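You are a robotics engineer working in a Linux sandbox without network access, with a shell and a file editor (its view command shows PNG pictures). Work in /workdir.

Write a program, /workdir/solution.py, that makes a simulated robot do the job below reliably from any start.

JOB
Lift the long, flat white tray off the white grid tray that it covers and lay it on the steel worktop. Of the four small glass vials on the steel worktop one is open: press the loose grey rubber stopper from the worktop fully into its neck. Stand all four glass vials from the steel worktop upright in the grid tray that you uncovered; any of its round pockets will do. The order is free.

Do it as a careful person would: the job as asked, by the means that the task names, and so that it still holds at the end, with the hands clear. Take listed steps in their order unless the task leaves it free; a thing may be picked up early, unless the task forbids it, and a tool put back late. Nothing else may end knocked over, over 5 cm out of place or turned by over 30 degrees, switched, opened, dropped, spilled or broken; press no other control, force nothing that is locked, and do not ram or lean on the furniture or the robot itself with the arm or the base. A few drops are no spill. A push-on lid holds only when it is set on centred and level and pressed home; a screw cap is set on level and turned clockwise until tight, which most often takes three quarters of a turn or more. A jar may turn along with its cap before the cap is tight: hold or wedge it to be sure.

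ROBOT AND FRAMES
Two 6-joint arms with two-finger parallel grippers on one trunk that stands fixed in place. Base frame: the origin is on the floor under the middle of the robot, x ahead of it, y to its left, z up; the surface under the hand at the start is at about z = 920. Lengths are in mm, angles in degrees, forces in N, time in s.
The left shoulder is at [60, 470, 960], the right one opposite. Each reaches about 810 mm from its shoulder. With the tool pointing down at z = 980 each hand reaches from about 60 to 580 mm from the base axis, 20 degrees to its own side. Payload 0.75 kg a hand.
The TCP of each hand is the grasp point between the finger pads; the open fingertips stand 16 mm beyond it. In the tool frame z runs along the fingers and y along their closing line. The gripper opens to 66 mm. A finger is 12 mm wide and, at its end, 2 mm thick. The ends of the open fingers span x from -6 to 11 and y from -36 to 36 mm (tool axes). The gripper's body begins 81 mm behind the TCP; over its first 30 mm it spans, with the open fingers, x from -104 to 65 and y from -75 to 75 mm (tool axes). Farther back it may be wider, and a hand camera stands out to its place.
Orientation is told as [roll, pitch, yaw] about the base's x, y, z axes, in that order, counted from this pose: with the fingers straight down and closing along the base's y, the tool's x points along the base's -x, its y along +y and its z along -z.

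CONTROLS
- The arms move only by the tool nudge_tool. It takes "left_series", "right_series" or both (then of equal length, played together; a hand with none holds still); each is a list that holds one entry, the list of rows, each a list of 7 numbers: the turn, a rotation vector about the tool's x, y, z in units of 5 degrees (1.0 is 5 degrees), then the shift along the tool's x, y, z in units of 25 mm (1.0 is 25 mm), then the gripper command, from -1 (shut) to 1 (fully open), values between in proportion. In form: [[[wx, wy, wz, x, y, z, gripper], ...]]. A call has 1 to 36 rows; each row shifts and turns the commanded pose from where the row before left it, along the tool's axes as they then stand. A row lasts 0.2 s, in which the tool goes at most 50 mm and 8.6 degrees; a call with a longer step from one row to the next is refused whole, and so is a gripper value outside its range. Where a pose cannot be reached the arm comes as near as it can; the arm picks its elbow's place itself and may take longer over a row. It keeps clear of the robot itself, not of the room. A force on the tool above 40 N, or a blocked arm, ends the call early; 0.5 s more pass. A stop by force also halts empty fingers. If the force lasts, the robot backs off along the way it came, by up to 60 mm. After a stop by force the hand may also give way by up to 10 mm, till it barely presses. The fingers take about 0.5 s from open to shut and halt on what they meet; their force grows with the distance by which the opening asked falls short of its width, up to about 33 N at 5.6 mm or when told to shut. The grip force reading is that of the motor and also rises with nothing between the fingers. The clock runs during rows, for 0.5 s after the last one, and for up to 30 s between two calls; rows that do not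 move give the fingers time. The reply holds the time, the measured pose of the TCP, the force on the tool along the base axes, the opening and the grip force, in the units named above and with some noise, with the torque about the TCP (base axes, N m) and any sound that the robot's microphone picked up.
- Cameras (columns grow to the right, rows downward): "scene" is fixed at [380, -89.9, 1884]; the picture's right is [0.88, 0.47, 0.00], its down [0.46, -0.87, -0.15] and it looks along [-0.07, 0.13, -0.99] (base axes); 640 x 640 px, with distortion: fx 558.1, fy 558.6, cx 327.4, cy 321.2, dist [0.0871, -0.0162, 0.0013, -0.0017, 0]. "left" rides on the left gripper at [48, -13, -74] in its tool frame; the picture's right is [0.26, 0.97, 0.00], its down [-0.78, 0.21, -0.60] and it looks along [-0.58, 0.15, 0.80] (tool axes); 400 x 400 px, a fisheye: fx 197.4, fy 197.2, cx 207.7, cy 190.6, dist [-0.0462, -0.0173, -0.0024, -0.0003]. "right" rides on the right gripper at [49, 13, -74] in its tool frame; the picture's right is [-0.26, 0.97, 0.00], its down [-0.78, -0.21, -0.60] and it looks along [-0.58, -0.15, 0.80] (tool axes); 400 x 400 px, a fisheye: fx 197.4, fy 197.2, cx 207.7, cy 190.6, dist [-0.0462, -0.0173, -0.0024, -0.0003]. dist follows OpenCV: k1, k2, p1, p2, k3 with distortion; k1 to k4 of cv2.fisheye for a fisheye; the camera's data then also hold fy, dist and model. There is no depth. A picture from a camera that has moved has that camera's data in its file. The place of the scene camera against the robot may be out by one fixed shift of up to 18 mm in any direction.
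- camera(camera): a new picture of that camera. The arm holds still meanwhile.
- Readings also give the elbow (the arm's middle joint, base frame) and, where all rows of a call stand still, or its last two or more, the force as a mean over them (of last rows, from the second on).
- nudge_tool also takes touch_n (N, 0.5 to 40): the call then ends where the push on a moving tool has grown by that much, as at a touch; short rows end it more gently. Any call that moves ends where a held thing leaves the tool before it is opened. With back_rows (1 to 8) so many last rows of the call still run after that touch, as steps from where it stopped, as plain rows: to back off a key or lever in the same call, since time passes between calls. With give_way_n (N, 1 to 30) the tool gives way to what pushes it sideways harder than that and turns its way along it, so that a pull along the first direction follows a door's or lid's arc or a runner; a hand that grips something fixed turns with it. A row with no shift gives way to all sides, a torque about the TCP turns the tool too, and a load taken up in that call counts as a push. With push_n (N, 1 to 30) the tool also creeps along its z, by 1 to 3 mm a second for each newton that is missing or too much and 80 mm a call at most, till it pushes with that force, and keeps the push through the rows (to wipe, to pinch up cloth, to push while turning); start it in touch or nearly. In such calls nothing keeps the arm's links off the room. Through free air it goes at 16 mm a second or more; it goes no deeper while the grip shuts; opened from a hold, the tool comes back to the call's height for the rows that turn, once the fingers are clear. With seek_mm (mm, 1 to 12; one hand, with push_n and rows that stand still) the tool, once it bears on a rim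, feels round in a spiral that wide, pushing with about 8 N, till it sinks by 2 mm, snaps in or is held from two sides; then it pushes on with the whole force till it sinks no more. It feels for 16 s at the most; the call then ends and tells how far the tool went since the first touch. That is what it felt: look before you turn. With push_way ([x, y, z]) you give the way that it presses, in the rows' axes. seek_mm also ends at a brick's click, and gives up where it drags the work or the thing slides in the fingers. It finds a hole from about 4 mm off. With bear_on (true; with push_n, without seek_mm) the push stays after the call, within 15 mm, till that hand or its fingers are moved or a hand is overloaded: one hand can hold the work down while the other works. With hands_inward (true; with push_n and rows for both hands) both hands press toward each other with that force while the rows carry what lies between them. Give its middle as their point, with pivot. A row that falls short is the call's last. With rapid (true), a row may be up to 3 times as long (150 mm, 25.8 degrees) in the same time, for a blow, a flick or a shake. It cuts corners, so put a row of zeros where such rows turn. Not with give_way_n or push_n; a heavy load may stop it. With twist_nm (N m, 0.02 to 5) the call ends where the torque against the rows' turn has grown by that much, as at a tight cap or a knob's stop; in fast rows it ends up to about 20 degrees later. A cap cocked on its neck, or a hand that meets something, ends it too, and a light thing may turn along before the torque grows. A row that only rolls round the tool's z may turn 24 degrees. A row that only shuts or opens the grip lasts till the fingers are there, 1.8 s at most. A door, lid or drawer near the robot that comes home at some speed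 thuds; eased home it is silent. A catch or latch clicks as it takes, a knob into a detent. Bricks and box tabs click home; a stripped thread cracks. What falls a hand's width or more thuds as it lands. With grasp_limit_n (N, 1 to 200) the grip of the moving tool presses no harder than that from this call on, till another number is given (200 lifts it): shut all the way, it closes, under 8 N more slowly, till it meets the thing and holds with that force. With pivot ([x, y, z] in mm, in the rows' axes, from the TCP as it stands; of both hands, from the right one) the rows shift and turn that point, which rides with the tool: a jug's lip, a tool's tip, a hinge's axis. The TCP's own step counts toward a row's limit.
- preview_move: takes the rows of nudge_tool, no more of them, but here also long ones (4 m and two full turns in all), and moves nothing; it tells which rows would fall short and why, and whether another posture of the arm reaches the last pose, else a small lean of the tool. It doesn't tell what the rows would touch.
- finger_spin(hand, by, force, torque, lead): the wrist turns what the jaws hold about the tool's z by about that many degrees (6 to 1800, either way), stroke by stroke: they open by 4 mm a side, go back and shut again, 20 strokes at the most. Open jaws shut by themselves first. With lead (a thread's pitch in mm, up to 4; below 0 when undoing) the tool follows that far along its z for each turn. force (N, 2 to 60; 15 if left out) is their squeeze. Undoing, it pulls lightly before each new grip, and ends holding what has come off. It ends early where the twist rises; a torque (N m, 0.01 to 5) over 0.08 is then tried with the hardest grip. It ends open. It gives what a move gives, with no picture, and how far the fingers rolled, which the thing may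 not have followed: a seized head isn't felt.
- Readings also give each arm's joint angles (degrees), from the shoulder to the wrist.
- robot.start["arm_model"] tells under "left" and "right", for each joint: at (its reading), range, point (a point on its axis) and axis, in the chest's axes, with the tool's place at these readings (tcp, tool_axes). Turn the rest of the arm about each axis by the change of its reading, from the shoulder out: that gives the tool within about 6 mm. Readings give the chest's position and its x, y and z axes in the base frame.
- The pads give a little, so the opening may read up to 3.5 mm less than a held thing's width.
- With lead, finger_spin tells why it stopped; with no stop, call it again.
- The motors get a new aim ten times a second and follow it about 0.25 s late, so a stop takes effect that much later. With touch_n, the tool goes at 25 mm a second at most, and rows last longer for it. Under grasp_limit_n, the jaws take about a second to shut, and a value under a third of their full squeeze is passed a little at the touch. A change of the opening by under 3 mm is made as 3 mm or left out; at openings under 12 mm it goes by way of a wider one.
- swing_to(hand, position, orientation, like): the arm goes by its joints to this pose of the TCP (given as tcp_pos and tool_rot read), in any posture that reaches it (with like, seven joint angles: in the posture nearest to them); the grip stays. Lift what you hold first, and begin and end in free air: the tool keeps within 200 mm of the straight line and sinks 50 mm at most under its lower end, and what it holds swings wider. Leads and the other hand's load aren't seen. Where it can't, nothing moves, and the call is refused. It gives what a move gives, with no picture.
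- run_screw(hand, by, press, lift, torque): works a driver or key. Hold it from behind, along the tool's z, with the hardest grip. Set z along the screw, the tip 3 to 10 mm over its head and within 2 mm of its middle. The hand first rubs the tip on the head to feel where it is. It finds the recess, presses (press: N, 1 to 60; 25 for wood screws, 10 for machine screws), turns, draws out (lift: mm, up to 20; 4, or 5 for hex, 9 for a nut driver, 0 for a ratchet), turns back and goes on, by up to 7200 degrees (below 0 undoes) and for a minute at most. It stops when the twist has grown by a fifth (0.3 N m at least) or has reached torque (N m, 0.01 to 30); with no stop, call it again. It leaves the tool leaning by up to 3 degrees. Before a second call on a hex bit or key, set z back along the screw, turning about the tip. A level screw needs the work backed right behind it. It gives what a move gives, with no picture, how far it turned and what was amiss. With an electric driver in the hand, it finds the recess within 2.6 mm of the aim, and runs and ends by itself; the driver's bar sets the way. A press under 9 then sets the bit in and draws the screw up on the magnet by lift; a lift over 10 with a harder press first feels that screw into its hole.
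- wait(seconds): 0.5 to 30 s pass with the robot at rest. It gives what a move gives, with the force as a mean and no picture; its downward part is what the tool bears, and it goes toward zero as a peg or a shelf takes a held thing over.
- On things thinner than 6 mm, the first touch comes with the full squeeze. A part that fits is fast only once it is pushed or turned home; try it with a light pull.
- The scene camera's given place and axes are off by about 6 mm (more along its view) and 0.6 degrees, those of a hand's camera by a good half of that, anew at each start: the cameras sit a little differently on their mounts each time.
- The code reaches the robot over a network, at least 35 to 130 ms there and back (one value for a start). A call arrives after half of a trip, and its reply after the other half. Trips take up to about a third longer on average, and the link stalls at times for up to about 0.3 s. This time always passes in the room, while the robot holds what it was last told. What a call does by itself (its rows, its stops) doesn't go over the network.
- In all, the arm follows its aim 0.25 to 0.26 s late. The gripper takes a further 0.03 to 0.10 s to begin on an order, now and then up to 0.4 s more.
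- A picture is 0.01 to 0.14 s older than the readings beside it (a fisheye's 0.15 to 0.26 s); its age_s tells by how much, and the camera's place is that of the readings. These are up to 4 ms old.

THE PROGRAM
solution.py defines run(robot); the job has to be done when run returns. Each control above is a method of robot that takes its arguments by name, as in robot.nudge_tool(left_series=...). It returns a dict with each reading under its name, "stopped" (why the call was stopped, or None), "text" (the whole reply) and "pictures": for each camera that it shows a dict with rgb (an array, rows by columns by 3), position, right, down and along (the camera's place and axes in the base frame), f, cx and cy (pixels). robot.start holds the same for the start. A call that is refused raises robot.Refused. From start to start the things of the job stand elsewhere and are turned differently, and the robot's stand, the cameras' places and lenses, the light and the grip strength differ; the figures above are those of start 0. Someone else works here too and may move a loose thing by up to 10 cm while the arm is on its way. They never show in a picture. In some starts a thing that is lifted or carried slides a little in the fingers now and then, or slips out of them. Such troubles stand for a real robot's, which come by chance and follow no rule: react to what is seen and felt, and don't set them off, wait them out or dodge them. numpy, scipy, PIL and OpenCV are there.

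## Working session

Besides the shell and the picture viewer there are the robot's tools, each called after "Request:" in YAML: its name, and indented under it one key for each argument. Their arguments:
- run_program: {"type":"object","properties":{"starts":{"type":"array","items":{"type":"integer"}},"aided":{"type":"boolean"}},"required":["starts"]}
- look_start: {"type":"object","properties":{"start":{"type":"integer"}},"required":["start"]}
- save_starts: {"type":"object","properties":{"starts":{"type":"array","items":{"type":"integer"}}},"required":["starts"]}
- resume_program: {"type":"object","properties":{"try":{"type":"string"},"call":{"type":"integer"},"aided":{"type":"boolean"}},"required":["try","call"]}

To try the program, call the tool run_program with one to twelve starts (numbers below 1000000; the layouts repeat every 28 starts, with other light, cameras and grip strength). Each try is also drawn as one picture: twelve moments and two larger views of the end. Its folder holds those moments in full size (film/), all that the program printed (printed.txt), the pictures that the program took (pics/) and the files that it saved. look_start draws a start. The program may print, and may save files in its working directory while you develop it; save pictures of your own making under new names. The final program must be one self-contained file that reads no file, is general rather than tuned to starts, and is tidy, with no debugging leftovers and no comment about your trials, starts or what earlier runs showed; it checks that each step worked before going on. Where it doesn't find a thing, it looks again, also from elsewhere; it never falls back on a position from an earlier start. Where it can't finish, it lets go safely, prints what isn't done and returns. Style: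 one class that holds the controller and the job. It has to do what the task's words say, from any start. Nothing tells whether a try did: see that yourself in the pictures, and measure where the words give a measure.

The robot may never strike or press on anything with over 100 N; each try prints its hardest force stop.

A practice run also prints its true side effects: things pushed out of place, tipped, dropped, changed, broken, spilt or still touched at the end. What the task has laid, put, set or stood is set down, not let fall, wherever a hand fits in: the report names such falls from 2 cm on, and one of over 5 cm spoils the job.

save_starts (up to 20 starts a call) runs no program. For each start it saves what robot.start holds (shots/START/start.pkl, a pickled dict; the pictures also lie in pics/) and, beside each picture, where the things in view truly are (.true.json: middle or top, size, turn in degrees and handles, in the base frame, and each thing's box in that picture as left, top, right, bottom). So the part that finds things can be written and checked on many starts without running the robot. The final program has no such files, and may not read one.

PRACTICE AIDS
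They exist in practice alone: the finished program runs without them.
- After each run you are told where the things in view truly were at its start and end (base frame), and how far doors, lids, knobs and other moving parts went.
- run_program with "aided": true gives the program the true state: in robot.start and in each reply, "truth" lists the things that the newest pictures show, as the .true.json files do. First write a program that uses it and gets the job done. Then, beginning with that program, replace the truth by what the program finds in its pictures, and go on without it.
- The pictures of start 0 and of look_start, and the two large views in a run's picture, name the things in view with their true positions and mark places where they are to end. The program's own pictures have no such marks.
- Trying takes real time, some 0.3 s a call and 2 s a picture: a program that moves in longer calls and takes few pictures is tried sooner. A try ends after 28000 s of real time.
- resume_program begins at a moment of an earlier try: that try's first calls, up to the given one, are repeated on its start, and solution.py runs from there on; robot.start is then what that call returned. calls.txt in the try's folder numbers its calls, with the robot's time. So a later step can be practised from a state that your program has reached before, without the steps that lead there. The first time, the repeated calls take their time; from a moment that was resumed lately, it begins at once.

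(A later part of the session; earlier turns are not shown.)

```bash
cd /workdir; ls runs | tail -15; cat runs/057_start1078/printed.txt; cut -c1-220 runs/057_start1078/calls.txt | tail -120
```

```text
056_start1029
056_start1030
056_start1031
057_start1032
057_start1033
057_start1034
057_start1035
057_start1044
057_start1046
057_start1049
057_start1050
057_start1055
057_start1072
057_start1078
057_start1083
Setback: the open vial is not where it was
Setback: the arm was stopped on its way
Setback: neither arm has a free way to a vial
Setback: neither arm has a free way to a vial
Setback: the stoppered vial is not where it was
Setback: the stoppered vial is not where it was
Setback: no loose stoppered vial was found
Setback: no loose stoppered vial was found
Setback: no loose stoppered vial was found
Setback: no loose stoppered vial was found
Not done: only 3 of the four vials stand in the grid
311 650.0 s camera
312 651.5 s nudge_tool
313 653.9 s nudge_tool
314 656.4 s nudge_tool
315 657.8 s nudge_tool
316 658.9 s nudge_tool
317 659.9 s nudge_tool
318 660.9 s nudge_tool
319 662.8 s nudge_tool
320 664.6 s nudge_tool
321 665.5 s swing_to
322 667.6 s nudge_tool
323 668.8 s nudge_tool
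324 675.1 s nudge_tool
325 676.0 s swing_to
326 676.1 s camera
327 687.1 s nudge_tool
328 688.2 s wait
329 688.3 s camera
330 693.4 s nudge_tool
331 694.3 s swing_to
332 699.8 s nudge_tool
333 700.9 s wait
334 701.0 s camera
335 706.1 s nudge_tool
336 707.0 s swing_to
337 712.9 s nudge_tool
338 714.0 s wait
339 714.1 s camera
340 719.2 s nudge_tool
341 720.1 s swing_to
342 726.0 s nudge_tool
343 727.1 s wait
344 727.3 s camera
345 732.5 s nudge_tool
346 733.4 s swing_to
347 739.9 s nudge_tool
348 741.0 s wait
349 741.2 s camera
350 746.7 s nudge_tool
351 747.6 s swing_to
352 748.4 s camera
353 759.8 s nudge_tool
354 760.9 s wait
355 761.0 s camera
356 766.1 s nudge_tool
357 766.9 s swing_to
358 772.7 s nudge_tool
359 773.8 s wait
360 774.0 s camera
361 779.3 s nudge_tool
362 780.1 s swing_to
363 786.5 s nudge_tool
364 787.6 s wait
365 787.8 s camera
366 793.3 s nudge_tool
367 794.2 s swing_to
368 800.2 s nudge_tool
369 801.3 s wait
370 801.5 s camera
371 806.9 s nudge_tool
372 807.8 s swing_to
373 815.1 s nudge_tool
374 816.3 s wait
375 816.4 s camera
376 822.9 s nudge_tool
377 823.7 s swing_to
378 824.5 s camera
379 835.6 s nudge_tool
380 836.7 s wait
381 836.8 s camera
382 842.1 s nudge_tool
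383 843.0 s swing_to
384 848.6 s nudge_tool
385 849.9 s wait
386 850.0 s camera
387 855.3 s nudge_tool
388 856.2 s swing_to
389 862.4 s nudge_tool
390 863.7 s wait
391 863.8 s camera
392 869.1 s nudge_tool
393 870.0 s swing_to
394 876.5 s nudge_tool
395 877.6 s wait
396 877.7 s camera
397 883.6 s nudge_tool
398 884.5 s swing_to
399 891.1 s nudge_tool
400 892.3 s wait
401 892.4 s camera
402 898.1 s nudge_tool
403 898.9 s swing_to
404 899.8 s camera
405 910.8 s nudge_tool
406 911.9 s wait
407 912.0 s camera
408 917.1 s nudge_tool
409 918.0 s swing_to
410 923.4 s nudge_tool
411 924.5 s wait
412 924.6 s camera
413 929.7 s nudge_tool
414 930.5 s swing_to
415 936.5 s nudge_tool
416 937.6 s wait
417 937.7 s camera
418 942.8 s nudge_tool
419 943.7 s swing_to
420 949.6 s nudge_tool
421 950.7 s wait
422 950.8 s camera
423 956.1 s nudge_tool
424 956.9 s swing_to
425 963.3 s nudge_tool
426 964.4 s wait
427 964.6 s camera
428 970.0 s nudge_tool
429 970.9 s swing_to
430 971.7 s camera
```

View /workdir/runs/057_start1078/film.png

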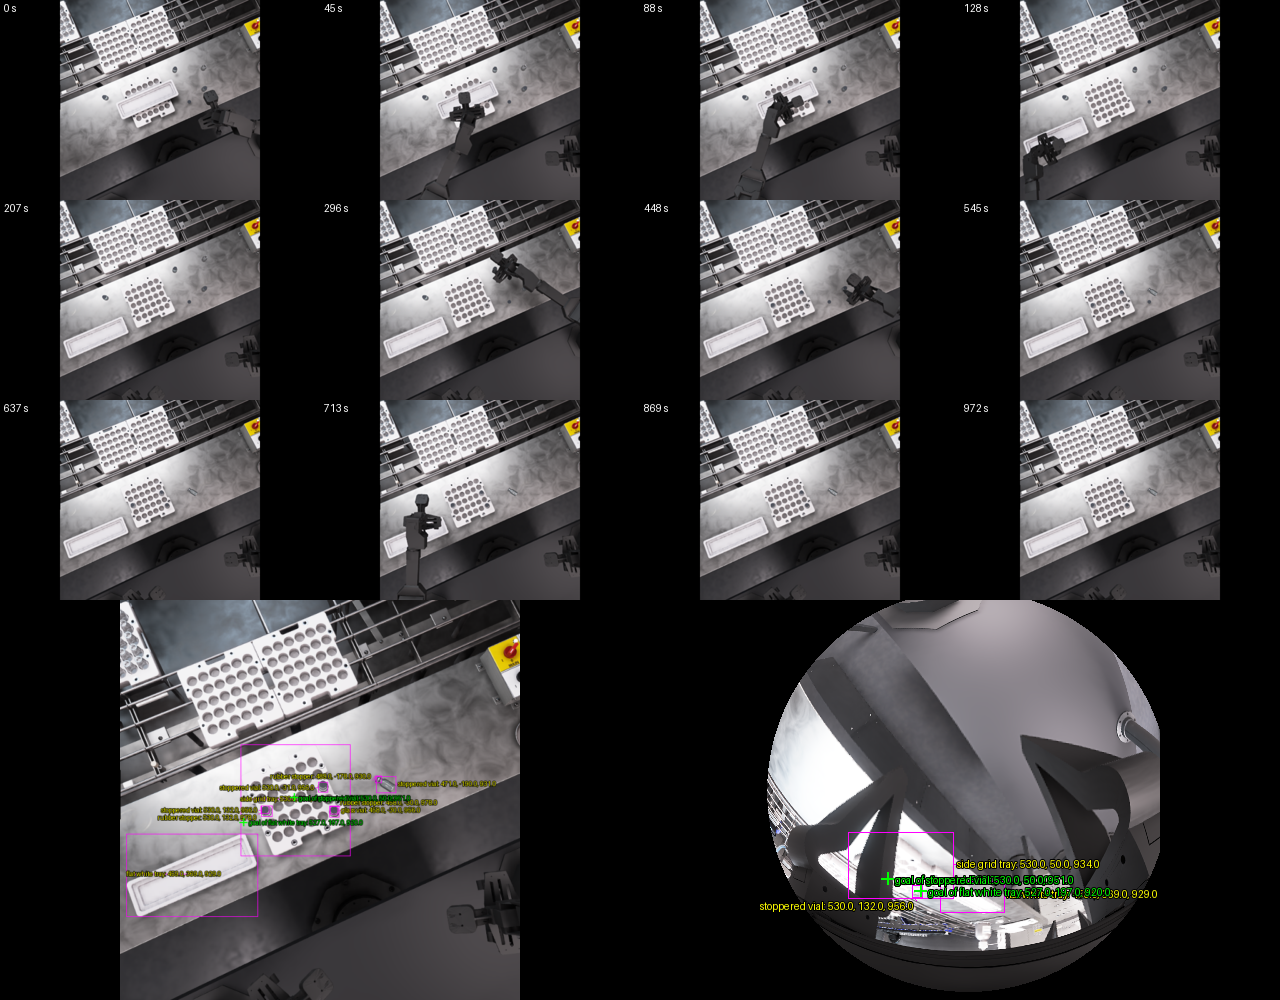

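```bash
cd /workdir; wc -l src/*.py; cat src/50_job.py
```

```text
   65 src/00_head.py
  314 src/10_motion.py
  228 src/20_eyes.py
  220 src/30_things.py
  196 src/40_plan.py
  496 src/50_job.py
    4 src/90_run.py
 1523 total

    # ---------------------------------------------------------------- getting ready

    def locate_grid(self):
        """Find the grid from above. As long as it stands where it stood, that corrects the camera."""
        view = self.look()
        fits = (self.fit_grid(view, guess, (3, 2, 1.5, 1.5)) for guess in self.grid_guesses(view))
        seen = next((fit for fit in fits if fit is not None), None)
        if seen is None:
            raise Setback("the grid tray was not found")
        sight, height = seen[:3, 3] - view.pose[:3, 3], GRID_TOP if self.grid is None else self.grid[2, 3]
        level = self.pose(seen[:3, 3] + sight / sight[2] * (height - seen[2, 3]),
                          self.turn(self.turn_vector(seen[:3, :3])[2] * UP))
        if self.grid is None:
            self.grid = level
        elif (np.array(self.gap(self.grid, level)) > (3, 1)).any():
            print("GRID MOVED", np.array(self.gap(self.grid, level)))  # dbg
            self.move_grid(level)
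        correction = self.grid @ np.linalg.inv(seen)
        self.scene_correction, view.pose = correction @ self.scene_correction, correction @ view.pose
        return view

    def grid_guesses(self, above):
        """Where the grid may be: where it stood, where it shows from above, or where a hand's camera sees pockets."""
        def flat(point):
            return self.pose([*point[:2], GRID_TOP], np.eye(3))

        yield self.grid
        yield self.spot_grid(above, flat(WORK_CENTRE), WORK_HALF, [0], GRID_YAWS)
        for view, spot in self.overviews():
            seen = self.fit_grid(view, self.spot_grid(view, flat(spot), (130, 130), (-3, 0, 3), GRID_YAWS), least=4)
            if seen is not None:
                yield self.spot_grid(above, flat(seen[:3, 3]), (130, 130), [0], GRID_YAWS)

    def move_grid(self, pose):
        """Take note that the grid has been shifted, with the vials in it."""
        for arm in self.arms.values():
            arm.sightings = [(angles, np.linalg.inv(pose) @ self.grid @ camera) for angles, camera in arm.sightings]
        self.grid = pose
        for vial in self.stowed():
            vial.foot = self.pocket_floor(vial.pocket)

    def towards_grid(self, arm, share, most):
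        """The point at this share of the way from the shoulder to the grid, but at `most` so far out."""
        way = self.grid[:3, 3] - arm.points[SHOULDER]
        return arm.points[SHOULDER] + way * min(share, most / np.linalg.norm(way))

    def calibrate_camera(self, arm):
        """Look at the fingers against the bright worktop, at a few openings."""
        spot = np.r_[self.towards_grid(arm, 0.7, 460)[:2], TRAVEL_HEIGHT + 30]
        self.travel(arm, self.reach(arm, self.tool_pose(spot, self.bearing(arm, spot), 0, FINGERTIPS)))
        views = []
        for opening in (66, 50, 36):
            self.grip(arm, opening)
            views.append(self.look(arm))
        if not self.calibrate_mount(arm, views):
            raise Setback(f"the {arm.hand} camera did not find its fingers")

    def calibrate_arm(self, arm):
        """Look at the grid from several sides, and fit the arm and its camera to what is seen."""
        if arm.mount_by_fingers is arm.camera:
            self.calibrate_camera(arm)
        for swing, lean, distance in VIEWPOINTS:
            if self.peer(arm, self.towards_grid(arm, 1.0, 730), swing, lean, (15, 0, distance)):
                self.sight_grid(self.look(arm))
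        if not self.calibrated(arm):
            raise Setback(f"the {arm.hand} camera did not find the grid tray")

    @staticmethod
    def calibrated(arm):
        return len(arm.sightings) >= 3

    def peer(self, arm, point, swing, lean, local):
        """Bring the open hand to where this point lies at its `local`; False if it can't reach."""
        for more in range(lean, 56, 5):
            angles = self.solve(arm, self.tool_pose(point, self.bearing(arm, point) + swing, more, local))
            if angles is not None:
                arm.opening = FULL_OPENING
                self.travel(arm, angles)
                return True
        return False

    def sight_grid(self, view):
        """Fit the grid in a hand's picture and add that to the calibration."""
        arm = view.arm
        span = 15 if self.calibrated(arm) else 30 if arm.sightings else 70
        seen = self.fit_grid(view, self.spot_grid(view, self.grid, (span, span), range(-6, 7, 3), range(-8, 9, 2)))
        if seen is not None:
            arm.sightings.append((view.angles, np.linalg.inv(seen) @ view.pose))
            before = self.grid
            self.calibrate()
            self.follow_grid(self.grid @ np.linalg.inv(before))

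    def follow_grid(self, change):
        """Move what was measured against the grid along with a better estimate of its pose."""
        self.scene_correction = change @ self.scene_correction
        self.tray = None if self.tray is None else change @ self.tray
        for thing in self.things:
            thing.foot = self.apply(change, thing.foot)

    def survey(self):
        """With the hands drawn back, see from above how the job stands and where everything is."""
        self.park()
        view = self.locate_grid()
        self.locate_tray(view)
        view.pose = self.scene_correction @ self.camera_pose(view.picture)
        if not self.covered():
            self.check_pockets(view)
        self.things = self.stowed()
        self.find_things(view, WORK_CENTRE, WORK_HALF)
        print("survey", *[f"{t.kind[:9]} {t.foot[0]:.0f},{t.foot[1]:.0f} {t.score:.2f}{'' if t.level < 1 else ' L%.0f' % t.level};" for t in self.things if t.pocket is None])  # dbg
        return view

    def locate_tray(self, view):
        """Find the tray from above, or else with the hands' cameras, unless it lies beyond the picture's edge."""
        if self.tray is not None:
            outline = self.project(view, self.apply(self.tray, self.tray_outline()))
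            if self.sample(view.clear, outline).mean() < 0.25:
                return
        for picture, _ in chain([(view, None)], self.overviews()):
            tray = self.spot_tray(picture, 0.45)
            if tray is not None:
                self.tray = tray
                return
        raise Setback("the white tray was not found")

    def spot_tray(self, view, least):
        """The tray's pose in this picture, sought ever farther from where it was, or None."""
        near, fits = self.grid if self.tray is None else self.tray, []
        for span, turns, enough in ((20, 3, 0.6), (120, 15, least), (200, 45, least)):
            fits.append(self.find_tray(view, near, span, turns))
            tray, score = max(fits, key=lambda fit: fit[1])
            print("tray", span, fits[-1][0][:3, 3], round(fits[-1][1], 2))  # dbg
            if score > enough:
                return tray
        return None

    def covered(self):
        return self.tray is None or self.tray[2, 3] > self.worktop + 5

    def check_pockets(self, view):
        """Forget the vials that don't show in their pockets, and a stopper that doesn't show on its vial."""
        disc = np.vstack([self.arc(radius, 40, 2 * radius) for radius in (3, 6, 8, 10, 12)]).mean(axis=1)

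        def shades(picture):
            points = self.pocket_floor(np.arange(len(POCKETS)), picture.grid)[:, None] + disc
            return np.log((self.sample(picture.gray, self.project(picture, points)) + 1) / picture.white)

        view.grid, self.bare_view = self.grid, self.bare_view or view
        change = np.percentile(np.abs(shades(view) - shades(self.bare_view)), 75, axis=1)
        print("filled", np.array([change[v.pocket] for v in self.stowed()]), np.sort(change)[-1 - len(self.stowed())].round(2))  # dbg
        for vial in self.stowed():
            if change[vial.pocket] < 0.08:
                print("LOST", vial.kind)  # dbg
                self.things = [thing for thing in self.things if thing is not vial]
        if self.stoppered:
            feet = self.lattice(self.stoppered.foot, 2, 1).reshape(-1, 3)
            top = min(np.percentile(self.shades(view, view.gray, foot, 6.5, HEIGHT[CLOSED], 16), 90) for foot in feet)
            print("capped", round(top / view.white, 2))  # dbg
            if top > 0.5 * view.white:
                self.stoppered.kind, self.stoppered, self.snapped = OPEN, None, False

    def nearest_arm(self, point):
        """The arm nearest to this point, calibrated if the grid is known."""
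        arm = min(self.arms.values(), key=lambda arm: np.linalg.norm(point - arm.points[SHOULDER]))
        if self.grid is not None and not self.calibrated(arm):
            self.calibrate_arm(arm)
        return arm

    def overviews(self):
        """Pictures from the hands' cameras high above one spot of the worktop after the other, with the spot."""
        for along in (0, -200, 200, -380, 380):
            spot = np.r_[(WORK_CENTRE if self.grid is None else self.grid[:2, 3]) + [0, along], WORKTOP]
            arm = self.nearest_arm(spot)
            if self.peer(arm, spot, (0, 30, -30)[self.setbacks % 3], 0, self.apply(arm.mount, [0, -60, 250])):
                view = self.look(arm)
                self.park()
                yield view, spot

    def search(self, kinds):
        """Go over the worktop with the hands' cameras until a thing of these kinds is seen."""
        for view, spot in self.overviews():
            self.find_things(view, spot, (180, 130))
            if self.loose(kinds):
                return
        raise Setback(f"no loose {' or '.join(kinds)} was found")

    def loose(self, kinds):
        return [thing for thing in self.things if thing.pocket is None and thing.kind in kinds]

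    def stowed(self):
        return [thing for thing in self.things if thing.pocket is not None]

    # ---------------------------------------------------------------- handling

    def hover(self, arm, pose, height):
        """Go to where lowering the fingertips by `height` gives this pose."""
        goal = self.at_height(arm, self.reach(arm, pose), FINGERTIPS, self.apply(pose, FINGERTIPS)[2] + height)
        now, then = self.where(arm), self.forward(arm, goal)[0]
        if arm.load or np.linalg.norm((now - then)[:2, 3]) < 25:
            self.carry(arm, then, 22 if arm.load else 12)
        else:
            self.travel(arm, goal)

    def set_down(self, arm, local, target, tolerance=0.5):
        self.line_up(arm, local, target, tolerance)
        return self.go_to_height(arm, local, target[2])

    def remeasure(self, arm, thing, views, span):
        """Take a thing's place from one more close look at it. In a glare, empty glass hardly shows."""
        views.append(self.look(arm))
        expected = np.r_[thing.foot[:2], self.worktop + thing.level]
        foot, score = self.measure(views, thing.kind, expected, span, thing.axis)
        print("measured", thing.kind, foot - thing.foot, round(score, 2))  # dbg
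        outline = self.project(views[-1], self.facing(views[-1], self.shape(thing.kind), foot, thing.axis))
        glare = (self.sample(views[-1].gray, outline) > 245).mean() * (thing.kind == OPEN)
        if score < 0.42 * (1 - glare):
            self.mistaken.append(thing)
            raise Setback(f"the {thing.kind} is not where it was")
        thing.foot = foot

    def take(self, arm, thing, grasp):
        """Grip a vial or the stopper; the fingers go by close looks at it."""
        arm.opening, planned, views = NARROW if self.toppled(thing.axis) else AROUND[thing.kind], thing.foot, []
        for above, span in ((45, 12), (14, 4)):
            self.hover(arm, self.shifted(grasp, thing.foot - planned), HEIGHT[thing.kind] - GRIP[thing.kind] + above)
            self.remeasure(arm, thing, views, span)
        grasp = self.shifted(grasp, thing.foot - planned)
        if self.set_down(arm, FINGERTIPS, self.apply(grasp, FINGERTIPS)) > 3:
            raise Setback(f"the fingers did not get round the {thing.kind}")
        if not self.astray(thing):
            self.remeasure(arm, thing, views, 2.4)
        self.close_on(arm, thing.kind, thing.foot, grasp)
        arm.load.foot[1] = 0

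    def close_on(self, arm, kind, foot, grasp):
        self.grip(arm, *np.linspace(arm.opening, SQUEEZE[kind], 6)[1:])
        into_hand = np.linalg.inv(self.where(arm))
        arm.load = SimpleNamespace(kind=kind, grasp=grasp, foot=self.apply(into_hand, foot), axis=into_hand[:3, 2],
                                   stranded=False)
        print("width", self.width(arm), arm.load.foot)  # dbg
        self.check_hold(arm)
        self.look(arm)  # dbg

    def holds(self, arm):
        return arm.load is not None and 1.8 < self.width(arm) - SQUEEZE[arm.load.kind] < 15

    def check_hold(self, arm):
        if not self.holds(arm):
            raise Setback(f"the {arm.load.kind} is not in the fingers")

    def ferry(self, arm, place, height):
        """Carry the load, with its foot at this height, to where lowering it gives the pose `place`."""
        self.go_to_height(arm, arm.load.foot, height, 2)
        self.check_hold(arm)
        self.look(arm)  # dbg
        self.hover(arm, place, height - self.apply(place, arm.load.foot)[2])
        self.check_hold(arm)

    def insert(self, arm, mouth, depth):
        """Lower the load's foot into a hole. Where it lands on the rim, try nearer and farther."""
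        ahead = self.where(arm)[:3, 0] * [-1, -1, 0]
        for shift in (0, -2.4, 2.4, -4.8, 4.8):
            self.go_to_height(arm, arm.load.foot, mouth[2] + 8, 2)
            self.check_hold(arm)
            self.line_up(arm, arm.load.foot, mouth + shift * ahead / np.linalg.norm(ahead))
            above = self.go_to_height(arm, arm.load.foot, mouth[2] - depth, wary=20)
            print("insert", shift, round(depth, 1), round(above, 1), self.apply(self.where(arm), arm.load.foot) - mouth)  # dbg
            self.look(arm)  # dbg
            self.check_hold(arm)
            if above < depth / 2:
                return
            arm.load.foot -= max(0, above - depth) * self.where(arm)[2, :3]
        raise Setback(f"the {arm.load.kind} did not go in")

    def ease_off(self, arm):
        """Lift the fingertips off what they bear on, so that they don't drag it along as they open."""
        self.go_to_height(arm, FINGERTIPS, self.apply(self.where(arm), FINGERTIPS)[2] + 1, 0.4)

    def release(self, arm):
        """Open the fingers, gently at first, and draw them up."""
        if arm.load:
            if arm.load.kind == TRAY:
                self.tray = self.settled(self.where(arm) @ np.linalg.inv(arm.load.grasp) @ self.tray)
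            self.grip(arm, *np.linspace(self.width(arm), AROUND[arm.load.kind], 4)[1:])
            arm.load = None
        if self.apply(self.where(arm), FINGERTIPS)[2] < TRAVEL_HEIGHT - 15:
            self.go_to_height(arm, FINGERTIPS, TRAVEL_HEIGHT - 15, 5)

    def let_go(self, arm):
        """After a setback: put back what the hand still holds, or else set it down where it is, and get clear."""
        if self.holds(arm):
            self.relax(arm)
            home, now = (self.apply(pose, arm.load.foot)[2] for pose in (arm.load.grasp, self.where(arm)))
            if not arm.load.stranded:
                arm.load.stranded = True
                self.ferry(arm, arm.load.grasp, max(home, now) + 15)
            self.go_to_height(arm, arm.load.foot, home, wary=50)
        self.release(arm)

    # ---------------------------------------------------------------- the steps

    def uncover_grid(self, view):
        plan = self.plan_uncovering(view)
        if not plan:
            raise Setback("neither arm can take the white tray to a bare place")
        arm = plan.arm
        if not self.calibrated(arm):
            return self.calibrate_arm(arm)
        arm.opening = AROUND[TRAY]
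        for height in (48, 26):
            self.hover(arm, plan.grasp, height)
        self.check_tray()
        if self.set_down(arm, FINGERTIPS, self.apply(plan.grasp, FINGERTIPS), 0.8) > 3.5:
            raise Setback("the fingers did not get round the white tray's wall")
        self.check_tray()
        self.close_on(arm, TRAY, self.tray[:3, 3], plan.grasp)
        miss = np.linalg.inv(plan.grasp) @ self.where(arm)
        for pose in (*plan.way, self.shifted(plan.place, 10 * UP)):
            self.carry(arm, pose @ miss)
            self.check_hold(arm)
            self.look(arm)  # dbg
        if self.go_to_height(arm, arm.load.foot, self.worktop - 1) > 8:
            raise Setback("the white tray came down on something")
        self.look(arm)  # dbg
        self.release(arm)

    def check_tray(self):
        seen = self.spot_tray(self.look(), -1)
        change = np.linalg.inv(self.tray) @ seen
        if (np.abs(change[:2, 3]) > (3.5, 15)).any() or self.gap(seen, self.tray)[1] > 3:
            raise Setback("the white tray is not where it was")

    def stow_next(self, view):
        """Deal with the first vial to which there is a free way: a dropped one, the open one, then the nearest."""
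        vials, centre = self.loose((OPEN, CLOSED)), self.grid[:3, 3]
        vials.sort(key=lambda vial: (not self.astray(vial), vial.kind != OPEN, np.linalg.norm(vial.foot - centre)))
        for vial in vials:
            if self.astray(vial):
                self.inspect(vial)
            toppled = self.toppled(vial.axis)
            plan = self.plan_righting(view, vial) if toppled else self.plan_stowing(vial)
            if plan and not self.calibrated(plan.arm):
                return self.calibrate_arm(plan.arm)
            if plan:
                return self.set_right(vial, plan) if toppled else self.stow(vial, plan)
        self.mistaken += vials
        raise Setback("neither arm has a free way to a vial")

    def inspect(self, vial):
        """See from close by how a dropped vial rests."""
        middle = self.middle(vial)
        arm = self.nearest_arm(middle)
        if self.peer(arm, middle, 0, 0, (15, 0, 90)):
            view = self.look(arm)
            self.park()
            seen = self.fallen(view, vial.kind, lambda points: np.linalg.norm((points - middle)[:, :2], axis=1) < 24)
            print("inspect", vial.foot, vial.axis, *[(v.foot, v.axis, round(v.score, 2)) for v in seen[:1]])  # dbg
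            if not seen or seen[0].score < 0.5:
                self.mistaken.append(vial)
                raise Setback(f"the {vial.kind} is not where it was")
            vars(vial).update(vars(seen[0]))

    def set_right(self, vial, plan):
        """Pick up a toppled vial, turn it high above everything, and set it on the worktop."""
        arm, height = plan.arm, self.apply(plan.place, FINGERTIPS)[2]
        print("right", vial.kind, vial.foot, vial.axis, arm.hand, round(plan.cost), plan.grasp[:3, 2], plan.place[:3, 2])  # dbg
        self.take(arm, vial, plan.grasp)
        self.travel(arm, self.at_height(arm, self.reach(arm, plan.place), FINGERTIPS, height + 15))
        arm.load.grasp = plan.place
        self.check_hold(arm)
        self.look(arm)  # dbg
        self.go_to_height(arm, FINGERTIPS, height - 3, wary=14)
        self.look(arm)  # dbg
        self.release(arm)

    def stow(self, vial, plan):
        arm, floor = plan.arm, self.pocket_floor(plan.pocket)
        print("stow", vial.kind, vial.foot, arm.hand, plan.pocket, round(plan.cost))  # dbg
        self.take(arm, vial, plan.grasp)
        self.ferry(arm, self.shifted(plan.place, floor - self.apply(plan.place, arm.load.foot)), plan.height)
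        floor = self.look_at_pocket(arm, plan.pocket)[1]
        self.insert(arm, floor + POCKET_DEPTH * UP, POCKET_DEPTH / 2)
        self.go_to_height(arm, arm.load.foot, floor[2])
        vial.pocket, vial.foot = plan.pocket, self.pocket_floor(plan.pocket)
        self.used_pockets.append(plan.pocket)
        self.release(arm)

    def look_at_pocket(self, arm, pocket):
        """A hand's picture, and the middle of the pocket's floor by the pockets that it shows."""
        view = self.look(arm)
        seen = self.fit_grid(view, self.grid, least=4)
        floor = self.pocket_floor(pocket, seen)
        print("pocket", floor - self.pocket_floor(pocket), (view.pockets > .5).sum())  # dbg
        if seen is None or np.linalg.norm(floor - self.pocket_floor(pocket)) > 5:
            raise Setback("the grid tray is not where it was")
        return view, floor

    def insert_stopper(self):
        stopper, vial = self.loose([STOPPER])[0], next(vial for vial in self.stowed() if vial.kind == OPEN)
        plan = self.plan_stoppering(stopper, vial)
        if not plan:
            self.mistaken.append(stopper)
            raise Setback("neither arm has a free way to take the stopper to the vial")
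        arm, lip = plan.arm, vial.foot + VIAL_HEIGHT * UP
        if not self.calibrated(arm):
            return self.calibrate_arm(arm)
        print("stopper", stopper.foot, arm.hand, round(plan.cost))  # dbg
        self.take(arm, stopper, plan.grasp)
        self.ferry(arm, self.shifted(plan.place, lip - self.apply(plan.place, arm.load.foot)), lip[2] + 24)
        view, floor = self.look_at_pocket(arm, vial.pocket)
        foot, _ = self.measure([view], NECK, floor, 2)
        print("vial", foot - floor, round(_, 2))  # dbg
        self.measure_load(view)
        self.insert(arm, foot + VIAL_HEIGHT * UP, (plan.place[:3, :3] @ (FINGERTIPS - arm.load.foot))[2])
        self.ease_off(arm)
        self.release(arm)
        vial.kind, self.stoppered, self.snapped = CLOSED, vial, False

    def measure_load(self, view):
        """Take from a picture how far ahead or back the load sits between the fingers."""
        load = view.arm.load
        feet = load.foot + np.outer(np.arange(-3, 3.1, 0.1), np.cross([0, 1, 0], load.axis))
        scores = self.rate(view, load.kind, self.apply(view.tool, feet), view.tool[:3, :3] @ load.axis)
        print("in hand", feet[scores.argmax()] - load.foot, scores.max().round(2))  # dbg
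        if scores.max() > 0.35:
            load.foot = feet[scores.argmax()]

    def press_stopper(self):
        """Press with the shut fingertips until the stopper snaps home."""
        vial, top = self.stoppered, (HEIGHT[CLOSED] + PROUD) * UP
        plan = self.plan_visit(vial, vial.foot + top)
        if not plan:
            raise Setback("neither arm has a free way to press the stopper")
        arm, tip = plan.arm, FINGERTIPS + [min(4.5, 0.45 * plan.lean), 0, 0]
        if not self.calibrated(arm):
            return self.calibrate_arm(arm)
        arm.opening = AROUND[STOPPER]
        self.hover(arm, self.shifted(plan.place, vial.foot + top - self.apply(plan.place, tip)), 16)
        view, floor = self.look_at_pocket(arm, vial.pocket)
        foot, _ = self.measure([view], CLOSED, floor + PROUD * UP, 2.5)
        print("rests", foot - floor, round(_, 2))  # dbg
        self.grip(arm, 0)
        self.set_down(arm, tip, foot + (HEIGHT[CLOSED] + 1) * UP)
        outward = (foot - arm.points[SHOULDER]) * [1, 1, 0]
        way = self.forward(arm, arm.aim)[0][:3, :3].T @ (-UP - 0.12 * outward / np.linalg.norm(outward))
        for force in (22, 26, 30):
            if not self.snapped:
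                self.send(arm, [arm.aim] * 6, push_n=force, push_way=way.tolist())
                print("press", force, self.snapped, self.apply(self.where(arm), tip) - foot)  # dbg
        self.relax(arm)
        self.release(arm)
        if not self.snapped:
            raise Setback("the stopper did not snap home")

    def left_to_do(self):
        parts = {"the white tray is not laid on the worktop": self.covered(),
                 f"only {len(self.stowed())} of the four vials stand in the grid": len(self.stowed()) < 4,
                 "the stopper is not pressed home": not (self.stoppered and self.snapped)}
        return [text for text, left in parts.items() if left]

    def step(self, view):
        """Do the next thing that is left."""
        can_stopper = any(vial.kind == OPEN for vial in self.stowed())
        if self.covered():
            self.uncover_grid(view)
        elif self.stoppered and not self.snapped:
            self.press_stopper()
        elif self.loose((OPEN, CLOSED)):
            self.stow_next(view)
        elif can_stopper and self.loose([STOPPER]):
            self.insert_stopper()
        else:
            self.search([kind for kind in KINDS if self.missing(kind) > 0])
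            self.step(view)

    def work(self):
        """Look and do the next step, over and over; after a setback, first put down what is held."""
        for arm in self.arms.values():
            self.relax(arm)
        for round_ in range(ROUNDS + 1):
            try:
                for arm in self.arms.values():
                    self.let_go(arm)
                view = self.survey()
                if not self.left_to_do() or self.setbacks >= SETBACKS or round_ == ROUNDS:
                    break
                self.step(view)
            except (Setback, self.robot.Refused) as setback:
                print("Setback:", setback)
                self.look()  # dbg
                self.setbacks += 1
                if self.setbacks > SETBACKS + 1:
                    break
        for text in self.left_to_do():
            print("Not done:", text)
```

```bash
cd /workdir; cat src/00_head.py src/40_plan.py
```

```text
"""Uncover the grid tray, stopper the open vial and stand all four vials in the grid.

Lengths are in mm and poses are 4x4 matrices in the base frame. The arms' readings are off by
some degrees, so each arm is first calibrated on the grid tray's pockets and each hand camera on
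its own fingers. Things are found from above, then measured from close by just before use.
"""
from itertools import chain, product
from types import SimpleNamespace

import cv2
import numpy as np
from scipy import ndimage, optimize
from scipy.spatial.transform import Rotation

HANDS = ("left", "right")
UP = np.array([0.0, 0.0, 1.0])
# The readings of the six joints that move, and the places of three of them among the six.
JOINTS = [0, 1, 3, 4, 5, 6]
WAIST, SHOULDER, WRIST = 0, 1, 4
# How far a joint's aim lies from the joint while it turns backward and forward (degrees).
SLACK = [[-0.22, -2.5, -0.4, -0.25, -0.38, -0.3], [0.22, -0.4, 0.5, 0.25, 0.38, 0.3]]
SHAKE = [0.6, 0, 0, 0, 1.2, 0]
ARM_LENGTH = 594.0
WRIST_CENTRE = np.array([0.0, 0.0, -200.0])
FULL_OPENING = 66.0
# Cross-sections of a finger in the tool frame: z, x from and to, y from and to beyond the opening.
FINGER = np.array([[16.7, -1.1, 8.5, 0, 2.8], [-6, -9.3, 13, 2.2, 12.1], [-22, -15, 15, 3.8, 22],
                   [-36, -20, 17, 5.2, 32], [-50, -25, 19, 6.6, 44], [-66, -31, 22, 8.2, 48]])
FINGERTIPS = np.array([3.6, 0.0, 16.7])
FINGER_TAPER = 0.1

WORKTOP = 920.0
WORK_CENTRE, WORK_HALF = np.array([450.0, 50.0]), np.array([250.0, 670.0])
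# The worktop is free of machinery this far beyond the grid's middle.
WORKTOP_DEPTH = 170.0
TRAVEL_HEIGHT = WORKTOP + 100
GRID_HALF, GRID_HEIGHT = np.array([116.0, 110.0]), 28.0
GRID_TOP, GRID_YAWS = WORKTOP + GRID_HEIGHT, range(-88, 90, 4)
TRAY_HALF, TRAY_HEIGHT, TRAY_RIM, TRAY_WALL = np.array([47.0, 161.0]), 18.0, 9.5, 20.0
POCKETS = np.array([[36.4 * row, 32.5 * (column - 2.5), 0] for row in range(-2, 3) for column in range(6)])
POCKET_RADIUS, POCKET_DEPTH = 14.4, 16.0
OPEN, CLOSED, STOPPER, TRAY, NECK = "open vial", "stoppered vial", "stopper", "white tray", "open vial's neck"
KINDS = OPEN, CLOSED, STOPPER
AT_START, AT_END = {OPEN: 1, CLOSED: 3, STOPPER: 1}, {OPEN: 0, CLOSED: 4, STOPPER: 0}
VIAL_RADIUS, VIAL_HEIGHT = 12.5, 48.0
STOPPER_HEIGHT, FLANGE = 10.0, 3.0
HEIGHT = {OPEN: VIAL_HEIGHT, CLOSED: VIAL_HEIGHT + FLANGE, STOPPER: STOPPER_HEIGHT, TRAY: TRAY_HEIGHT}
# How high above its foot the fingertips take a thing, and their opening around it and on it.
GRIP = {OPEN: 22.0, CLOSED: 22.0, STOPPER: 6.3, TRAY: 5.0}
AROUND = {OPEN: 40.0, CLOSED: 40.0, STOPPER: 34.0, TRAY: 42.0}
SQUEEZE = {OPEN: 9.0, CLOSED: 9.0, STOPPER: 11.0, TRAY: 13.0}
# A stopper that only rests in the neck stands this much higher than one that is pressed home.
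PROUD = 2.0
# How a dropped vial may rest: its tilt, its middle's height, and from and to how far its ends lie outside the grid.
RESTS = [(93, 11, -2, 300), (57, 22, -20, 0), (93, 39, -120, -8), (70, 39, -120, -8), (49, 40, -120, -8),
         (0, 36, -120, 0), (0, 52, -120, 0)]
# The fingers' opening around a toppled vial, which may lie close beside something.
NARROW = 32.0
# Views of the grid for calibration: swing and least lean (degrees), and distance.
VIEWPOINTS = [(0, 20, 135), (-30, 20, 110), (25, 15, 125), (-15, 10, 100), (10, 35, 120)]
ROUNDS, SETBACKS = 40, 10

Setback = RuntimeError



    # ---------------------------------------------------------------- planning

    def hand_points(self, opening):
        """Points all over the fingers, the camera and the front of the gripper's body."""
        depths = np.linspace(FINGER[0, 0], FINGER[-1, 0], 10)
        sections = np.transpose([np.interp(-depths, -FINGER[:, 0], column) for column in FINGER.T])
        fingers = [self.finger_corners(sections, opening, side).reshape(-1, 3) for side in (-1, 1)]
        body = [[x, y, -81] for x in np.linspace(-104, 65, 7) for y in np.linspace(-75, 75, 7)]
        return np.vstack([*fingers, body, [[x, y, -71] for x in (38, 65) for y in (-26, 0, 26)]])

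    def clearance(self, points, but=None):
        """The least distance of these points from all but one thing; height above a flat top counts double."""
        z = points[..., 2]
        gaps = [2 * (z - self.worktop),
                np.maximum(self.outside(self.grid, GRID_HALF, points), 2 * (z - self.grid[2, 3]))]
        if self.tray is not None and but is not self.tray:
            gaps.append(np.maximum(self.outside(self.tray, TRAY_HALF, points), z - self.tray[2, 3] - TRAY_HEIGHT))
        for thing in self.things:
            if thing is not but:
                beside = np.linalg.norm(np.cross(points - thing.foot, thing.axis), axis=-1) - VIAL_RADIUS
                along = (points - thing.foot) @ thing.axis
                gaps.append(np.max([beside, -along, along - HEIGHT[thing.kind]], axis=0))
        return np.min(gaps, axis=(0, -1))

    @staticmethod
    def leading_tip(lean):
        """The point between the fingertips that a thing is best taken at: lower the more they lean."""
        return FINGERTIPS + [0.07 * lean, 0, 0]

    def postures(self, arm, point, lean, points, but):
        """Ways to bring the fingertips to a point, best first: (cost, pose) each."""
        found = []
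        for swing in np.arange(-90, 91, 15) * (1.0 if lean <= 10 else 0.6):
            pose = self.tool_pose(point, self.bearing(arm, point) + swing, lean, self.leading_tip(lean))
            stretch = np.linalg.norm(self.apply(pose, WRIST_CENTRE) - arm.points[SHOULDER])
            if stretch < ARM_LENGTH:
                room = self.clearance(self.apply(pose, points), but)
                if room > 2.5:
                    cost = 0.1 * abs(swing) + 0.5 * max(0, stretch - 570) + 0.3 * max(0, 14 - room) ** 2
                    found.append((cost, pose))
        return sorted(found, key=lambda entry: entry[0])

    def pocket_floor(self, pocket, grid=None):
        return self.apply(self.grid if grid is None else grid, POCKETS[pocket] - POCKET_DEPTH * UP)

    def carry_height(self, thing, start, end):
        """The least height at which a vial's foot passes clear of everything on a straight way."""
        way = np.linspace(start, end, 30)
        for height in self.grid[2, 3] + np.array([12, 33]):
            way[:, 2] = height
            others = [other for other in self.things if other is not thing
                      and other.foot[2] + HEIGHT[other.kind] > height - 8]
            if all(np.linalg.norm(way[:, :2] - other.foot[:2], axis=1).min() > 44 for other in others):
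                return height
        return self.grid[2, 3] + 45

    def plan_stowing(self, vial):
        """The arm, the grasp and the pocket that suit this vial best."""
        taken = self.pocket_floor(self.used_pockets)
        points, plans = self.hand_points(AROUND[vial.kind]), []
        for arm in self.arms.values():
            for lean in range(0, 56, 5):
                grasps = self.postures(arm, vial.foot + GRIP[vial.kind] * UP, lean, points, vial)
                if not grasps or (plans and lean > min(plan.cost for plan in plans)):
                    continue
                for pocket in range(len(POCKETS)):
                    floor = self.pocket_floor(pocket)
                    nearest = min([np.linalg.norm((floor - foot)[:2]) for foot in taken], default=np.inf)
                    places = self.postures(arm, floor + GRIP[vial.kind] * UP, lean, points, vial)
                    if places and nearest > 20:
                        height = self.carry_height(vial, vial.foot, floor)
                        cost = (lean + grasps[0][0] + places[0][0] + 0.3 * max(0, 60 - nearest)
                                + 0.5 * (height - self.grid[2, 3] - 12) + 0.02 * np.linalg.norm(floor - vial.foot))
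                        plans.append(SimpleNamespace(cost=cost, arm=arm, grasp=grasps[0][1], place=places[0][1],
                                                     pocket=pocket, height=height))
        return self.cheapest(plans)

    def bare_spot(self, view, arm, vial):
        """A part of the worktop near this vial that is free but for it, and in easy reach of this arm."""
        def cost(spot):
            around = self.lattice(spot, 60, 3)
            away = np.linalg.norm(around - self.middle(vial), axis=-1) > 40
            clutter = (self.sample(view.edges, self.project(view, around)) * away).mean()
            stretch = abs(np.linalg.norm(spot - arm.points[SHOULDER]) - 440)
            crowded = max(0, 70 - self.clearance(spot[None] + 45 * UP, vial))
            return 200 * clutter + 0.1 * stretch + 0.03 * np.linalg.norm(spot - vial.foot) + 5 * crowded

        return min(self.apply(self.grid, self.lattice(-GRID_HEIGHT * UP, (100, 360), 20)).reshape(-1, 3), key=cost)

    def plan_turning(self, arm, vial, lying, rests):
        """The poses that take a toppled vial from its pose `lying` to one of these (cost, pose) rests."""
        points, plans, axis = self.hand_points(NARROW), [], lying[:3, 2]

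        def cramped(pose):
            hand = self.apply(pose, points)
            beyond = np.minimum(hand[:, 0] - self.grid[0, 3] - WORKTOP_DEPTH, self.worktop + 70 - hand[:, 2]).max()
            room = min(self.clearance(hand, vial), -beyond)
            return 0.3 * max(0, 14 - room) ** 2 if room > 2.5 else np.inf

        for along, flip, lean, roll in product((21, 13), (0, 180), (-35, -20, 0, 20, 35, 50), (0, -10, 10, -20, 20)):
            point, heading = lying[:3, 3] + along * axis, np.degrees(np.arctan2(axis[1], axis[0])) + flip
            grasp = self.tool_pose(point - (4.5 - 0.09 * abs(roll)) * UP, heading, lean, FINGERTIPS)
            grasp = self.nudged(grasp, np.r_[0, 0, 0, np.radians(roll) * axis], point)
            cost = cramped(grasp) + 0.7 * abs(roll) - 3 * along
            if cost < np.inf and self.solve(arm, grasp) is not None:
                for more, rest in rests:
                    place = rest @ np.linalg.inv(lying) @ grasp
                    more += cramped(place) + 0.1 * self.gap(grasp, place)[1]
                    plans.append(SimpleNamespace(cost=cost + more, arm=arm, grasp=grasp, place=place))
        return self.cheapest(plans)

    def plan_righting(self, view, vial):
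        """The arm and the poses that stand a toppled vial on a bare spot, or else lay it there so that they can."""
        heading = np.degrees(np.arctan2(vial.axis[1], vial.axis[0]))
        lying, plans = self.pose(vial.foot, self.vial_axes(np.degrees(np.arccos(vial.axis[2])), heading)), []
        for arm in self.arms.values():
            spot = self.bare_spot(view, arm, vial)
            upright = [(0, self.pose(spot, self.vial_axes(0, yaw))) for yaw in range(0, 360, 15)]
            rests = list(upright)
            for yaw in range(0, 360, 30):
                axes = self.vial_axes(RESTS[0][0], yaw)
                rest = self.pose(spot + RESTS[0][1] * UP - VIAL_HEIGHT / 2 * axes[:, 2], axes)
                then = self.plan_turning(arm, vial, rest, upright)
                rests += [(200 + then.cost, rest)] if then else []
            plans.append(self.plan_turning(arm, vial, lying, rests))
        return self.cheapest(filter(None, plans))

    def plan_stoppering(self, stopper, vial):
        """The arm and the poses that suit taking the stopper to the vial's mouth best."""
        points, plans = self.hand_points(AROUND[STOPPER]), []
        for arm in self.arms.values():
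            for lean in range(0, 56, 5):
                grasps = self.postures(arm, stopper.foot + GRIP[STOPPER] * UP, lean, points, stopper)
                places = self.postures(arm, vial.foot + VIAL_HEIGHT * UP, lean, points, vial)
                if grasps and places:
                    plans.append(SimpleNamespace(cost=lean + grasps[0][0] + places[0][0], arm=arm,
                                                 grasp=grasps[0][1], place=places[0][1]))
        return self.cheapest(plans)

    def plan_visit(self, thing, point):
        """The arm and the pose that suit bringing the empty fingertips to a point on a thing best."""
        points = self.hand_points(AROUND[thing.kind])
        return self.cheapest([SimpleNamespace(cost=lean + cost, arm=arm, lean=lean, grasp=pose, place=pose)
                              for arm in self.arms.values() for lean in range(0, 56, 5)
                              for cost, pose in self.postures(arm, point, lean, points, thing)])

    def cheapest(self, plans):
        """The best of these plans whose poses are all in reach, or None."""
        for plan in sorted(plans, key=lambda plan: plan.cost):
            poses = plan.grasp, plan.place, *getattr(plan, "way", ())
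            if plan.cost < np.inf and all(self.solve(plan.arm, pose) is not None for pose in poses):
                return plan
        return None

    def tray_pinches(self):
        """Poses, in the tray's frame, that pinch the middle of a long wall with the inner finger upright."""
        for side in (-1, 1):
            point = np.array([side * (TRAY_HALF[0] - TRAY_WALL / 2 - 2), 0, GRIP[TRAY]])
            for heading in (-90, 90):
                for lean in range(0, 41, 10):
                    pinch = self.tool_pose(point, heading, lean, FINGERTIPS)
                    yield lean, self.nudged(pinch, np.array([0, 0, 0, 0, side * FINGER_TAPER, 0]), point)

    def rate_spot(self, view, spot):
        """The cost of laying the tray at this spot, and the height for its way there."""
        points = self.apply(spot, self.lattice(np.zeros(3), TRAY_HALF + 25, 3))
        footprint, away = self.project(view, points), self.outside(self.tray, TRAY_HALF, points) > 20
        clutter = ((self.sample(view.edges, footprint) > 0.85) & away).mean()
        unseen = 1 - self.sample(view.clear, footprint).mean()
        way = [self.between(self.tray, spot, share) for share in np.linspace(0, 1, 15)]
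        room, passes = np.inf, True
        for thing in self.things:
            gaps = [self.outside(pose, TRAY_HALF, thing.foot) for pose in way]
            room = min(room, gaps[-1])
            passes &= thing.kind == STOPPER or min(gaps) > min(25, gaps[0] - 1)
        cost = (3000 * clutter + 100 * unseen + 0.02 * np.linalg.norm((spot - self.tray)[:2, 3])
                + 0.5 * max(0, 110 - room) + 60 * (not passes))
        return cost if room > 35 else np.inf, self.grid[2, 3] + (15 if passes else 40)

    def plan_uncovering(self, view):
        """The arm, the pinch on the tray, a bare part of the worktop for it, and the way there."""
        plans, pinches, points = [], [], self.hand_points(AROUND[TRAY])
        for lean, pinch in self.tray_pinches():
            room = self.clearance(self.apply(self.tray @ pinch, points[points[:, 2] < 0]), self.tray)
            pinches.append((0.5 * lean + max(0, 10 - room) ** 2, pinch))
        for along in np.r_[-460:-319:20, 320:461:20]:
            for across in (-70, -35, 0, 35):
                spot = self.grid @ self.pose([across, along, -GRID_HEIGHT], np.eye(3))
                cost, height = self.rate_spot(view, spot)
                level = self.turn(np.arctan2(self.tray[1, 0], self.tray[0, 0]) * UP)
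                way = self.pose([*self.tray[:2, 3], height], level), self.pose([*spot[:2, 3], height], spot[:3, :3])
                plans += [SimpleNamespace(cost=cost + more, arm=arm, spot=spot, grasp=self.tray @ pinch,
                                          place=spot @ pinch, way=[pose @ pinch for pose in way])
                          for arm in self.arms.values() for more, pinch in pinches if cost < np.inf]
        return self.cheapest(plans)
```

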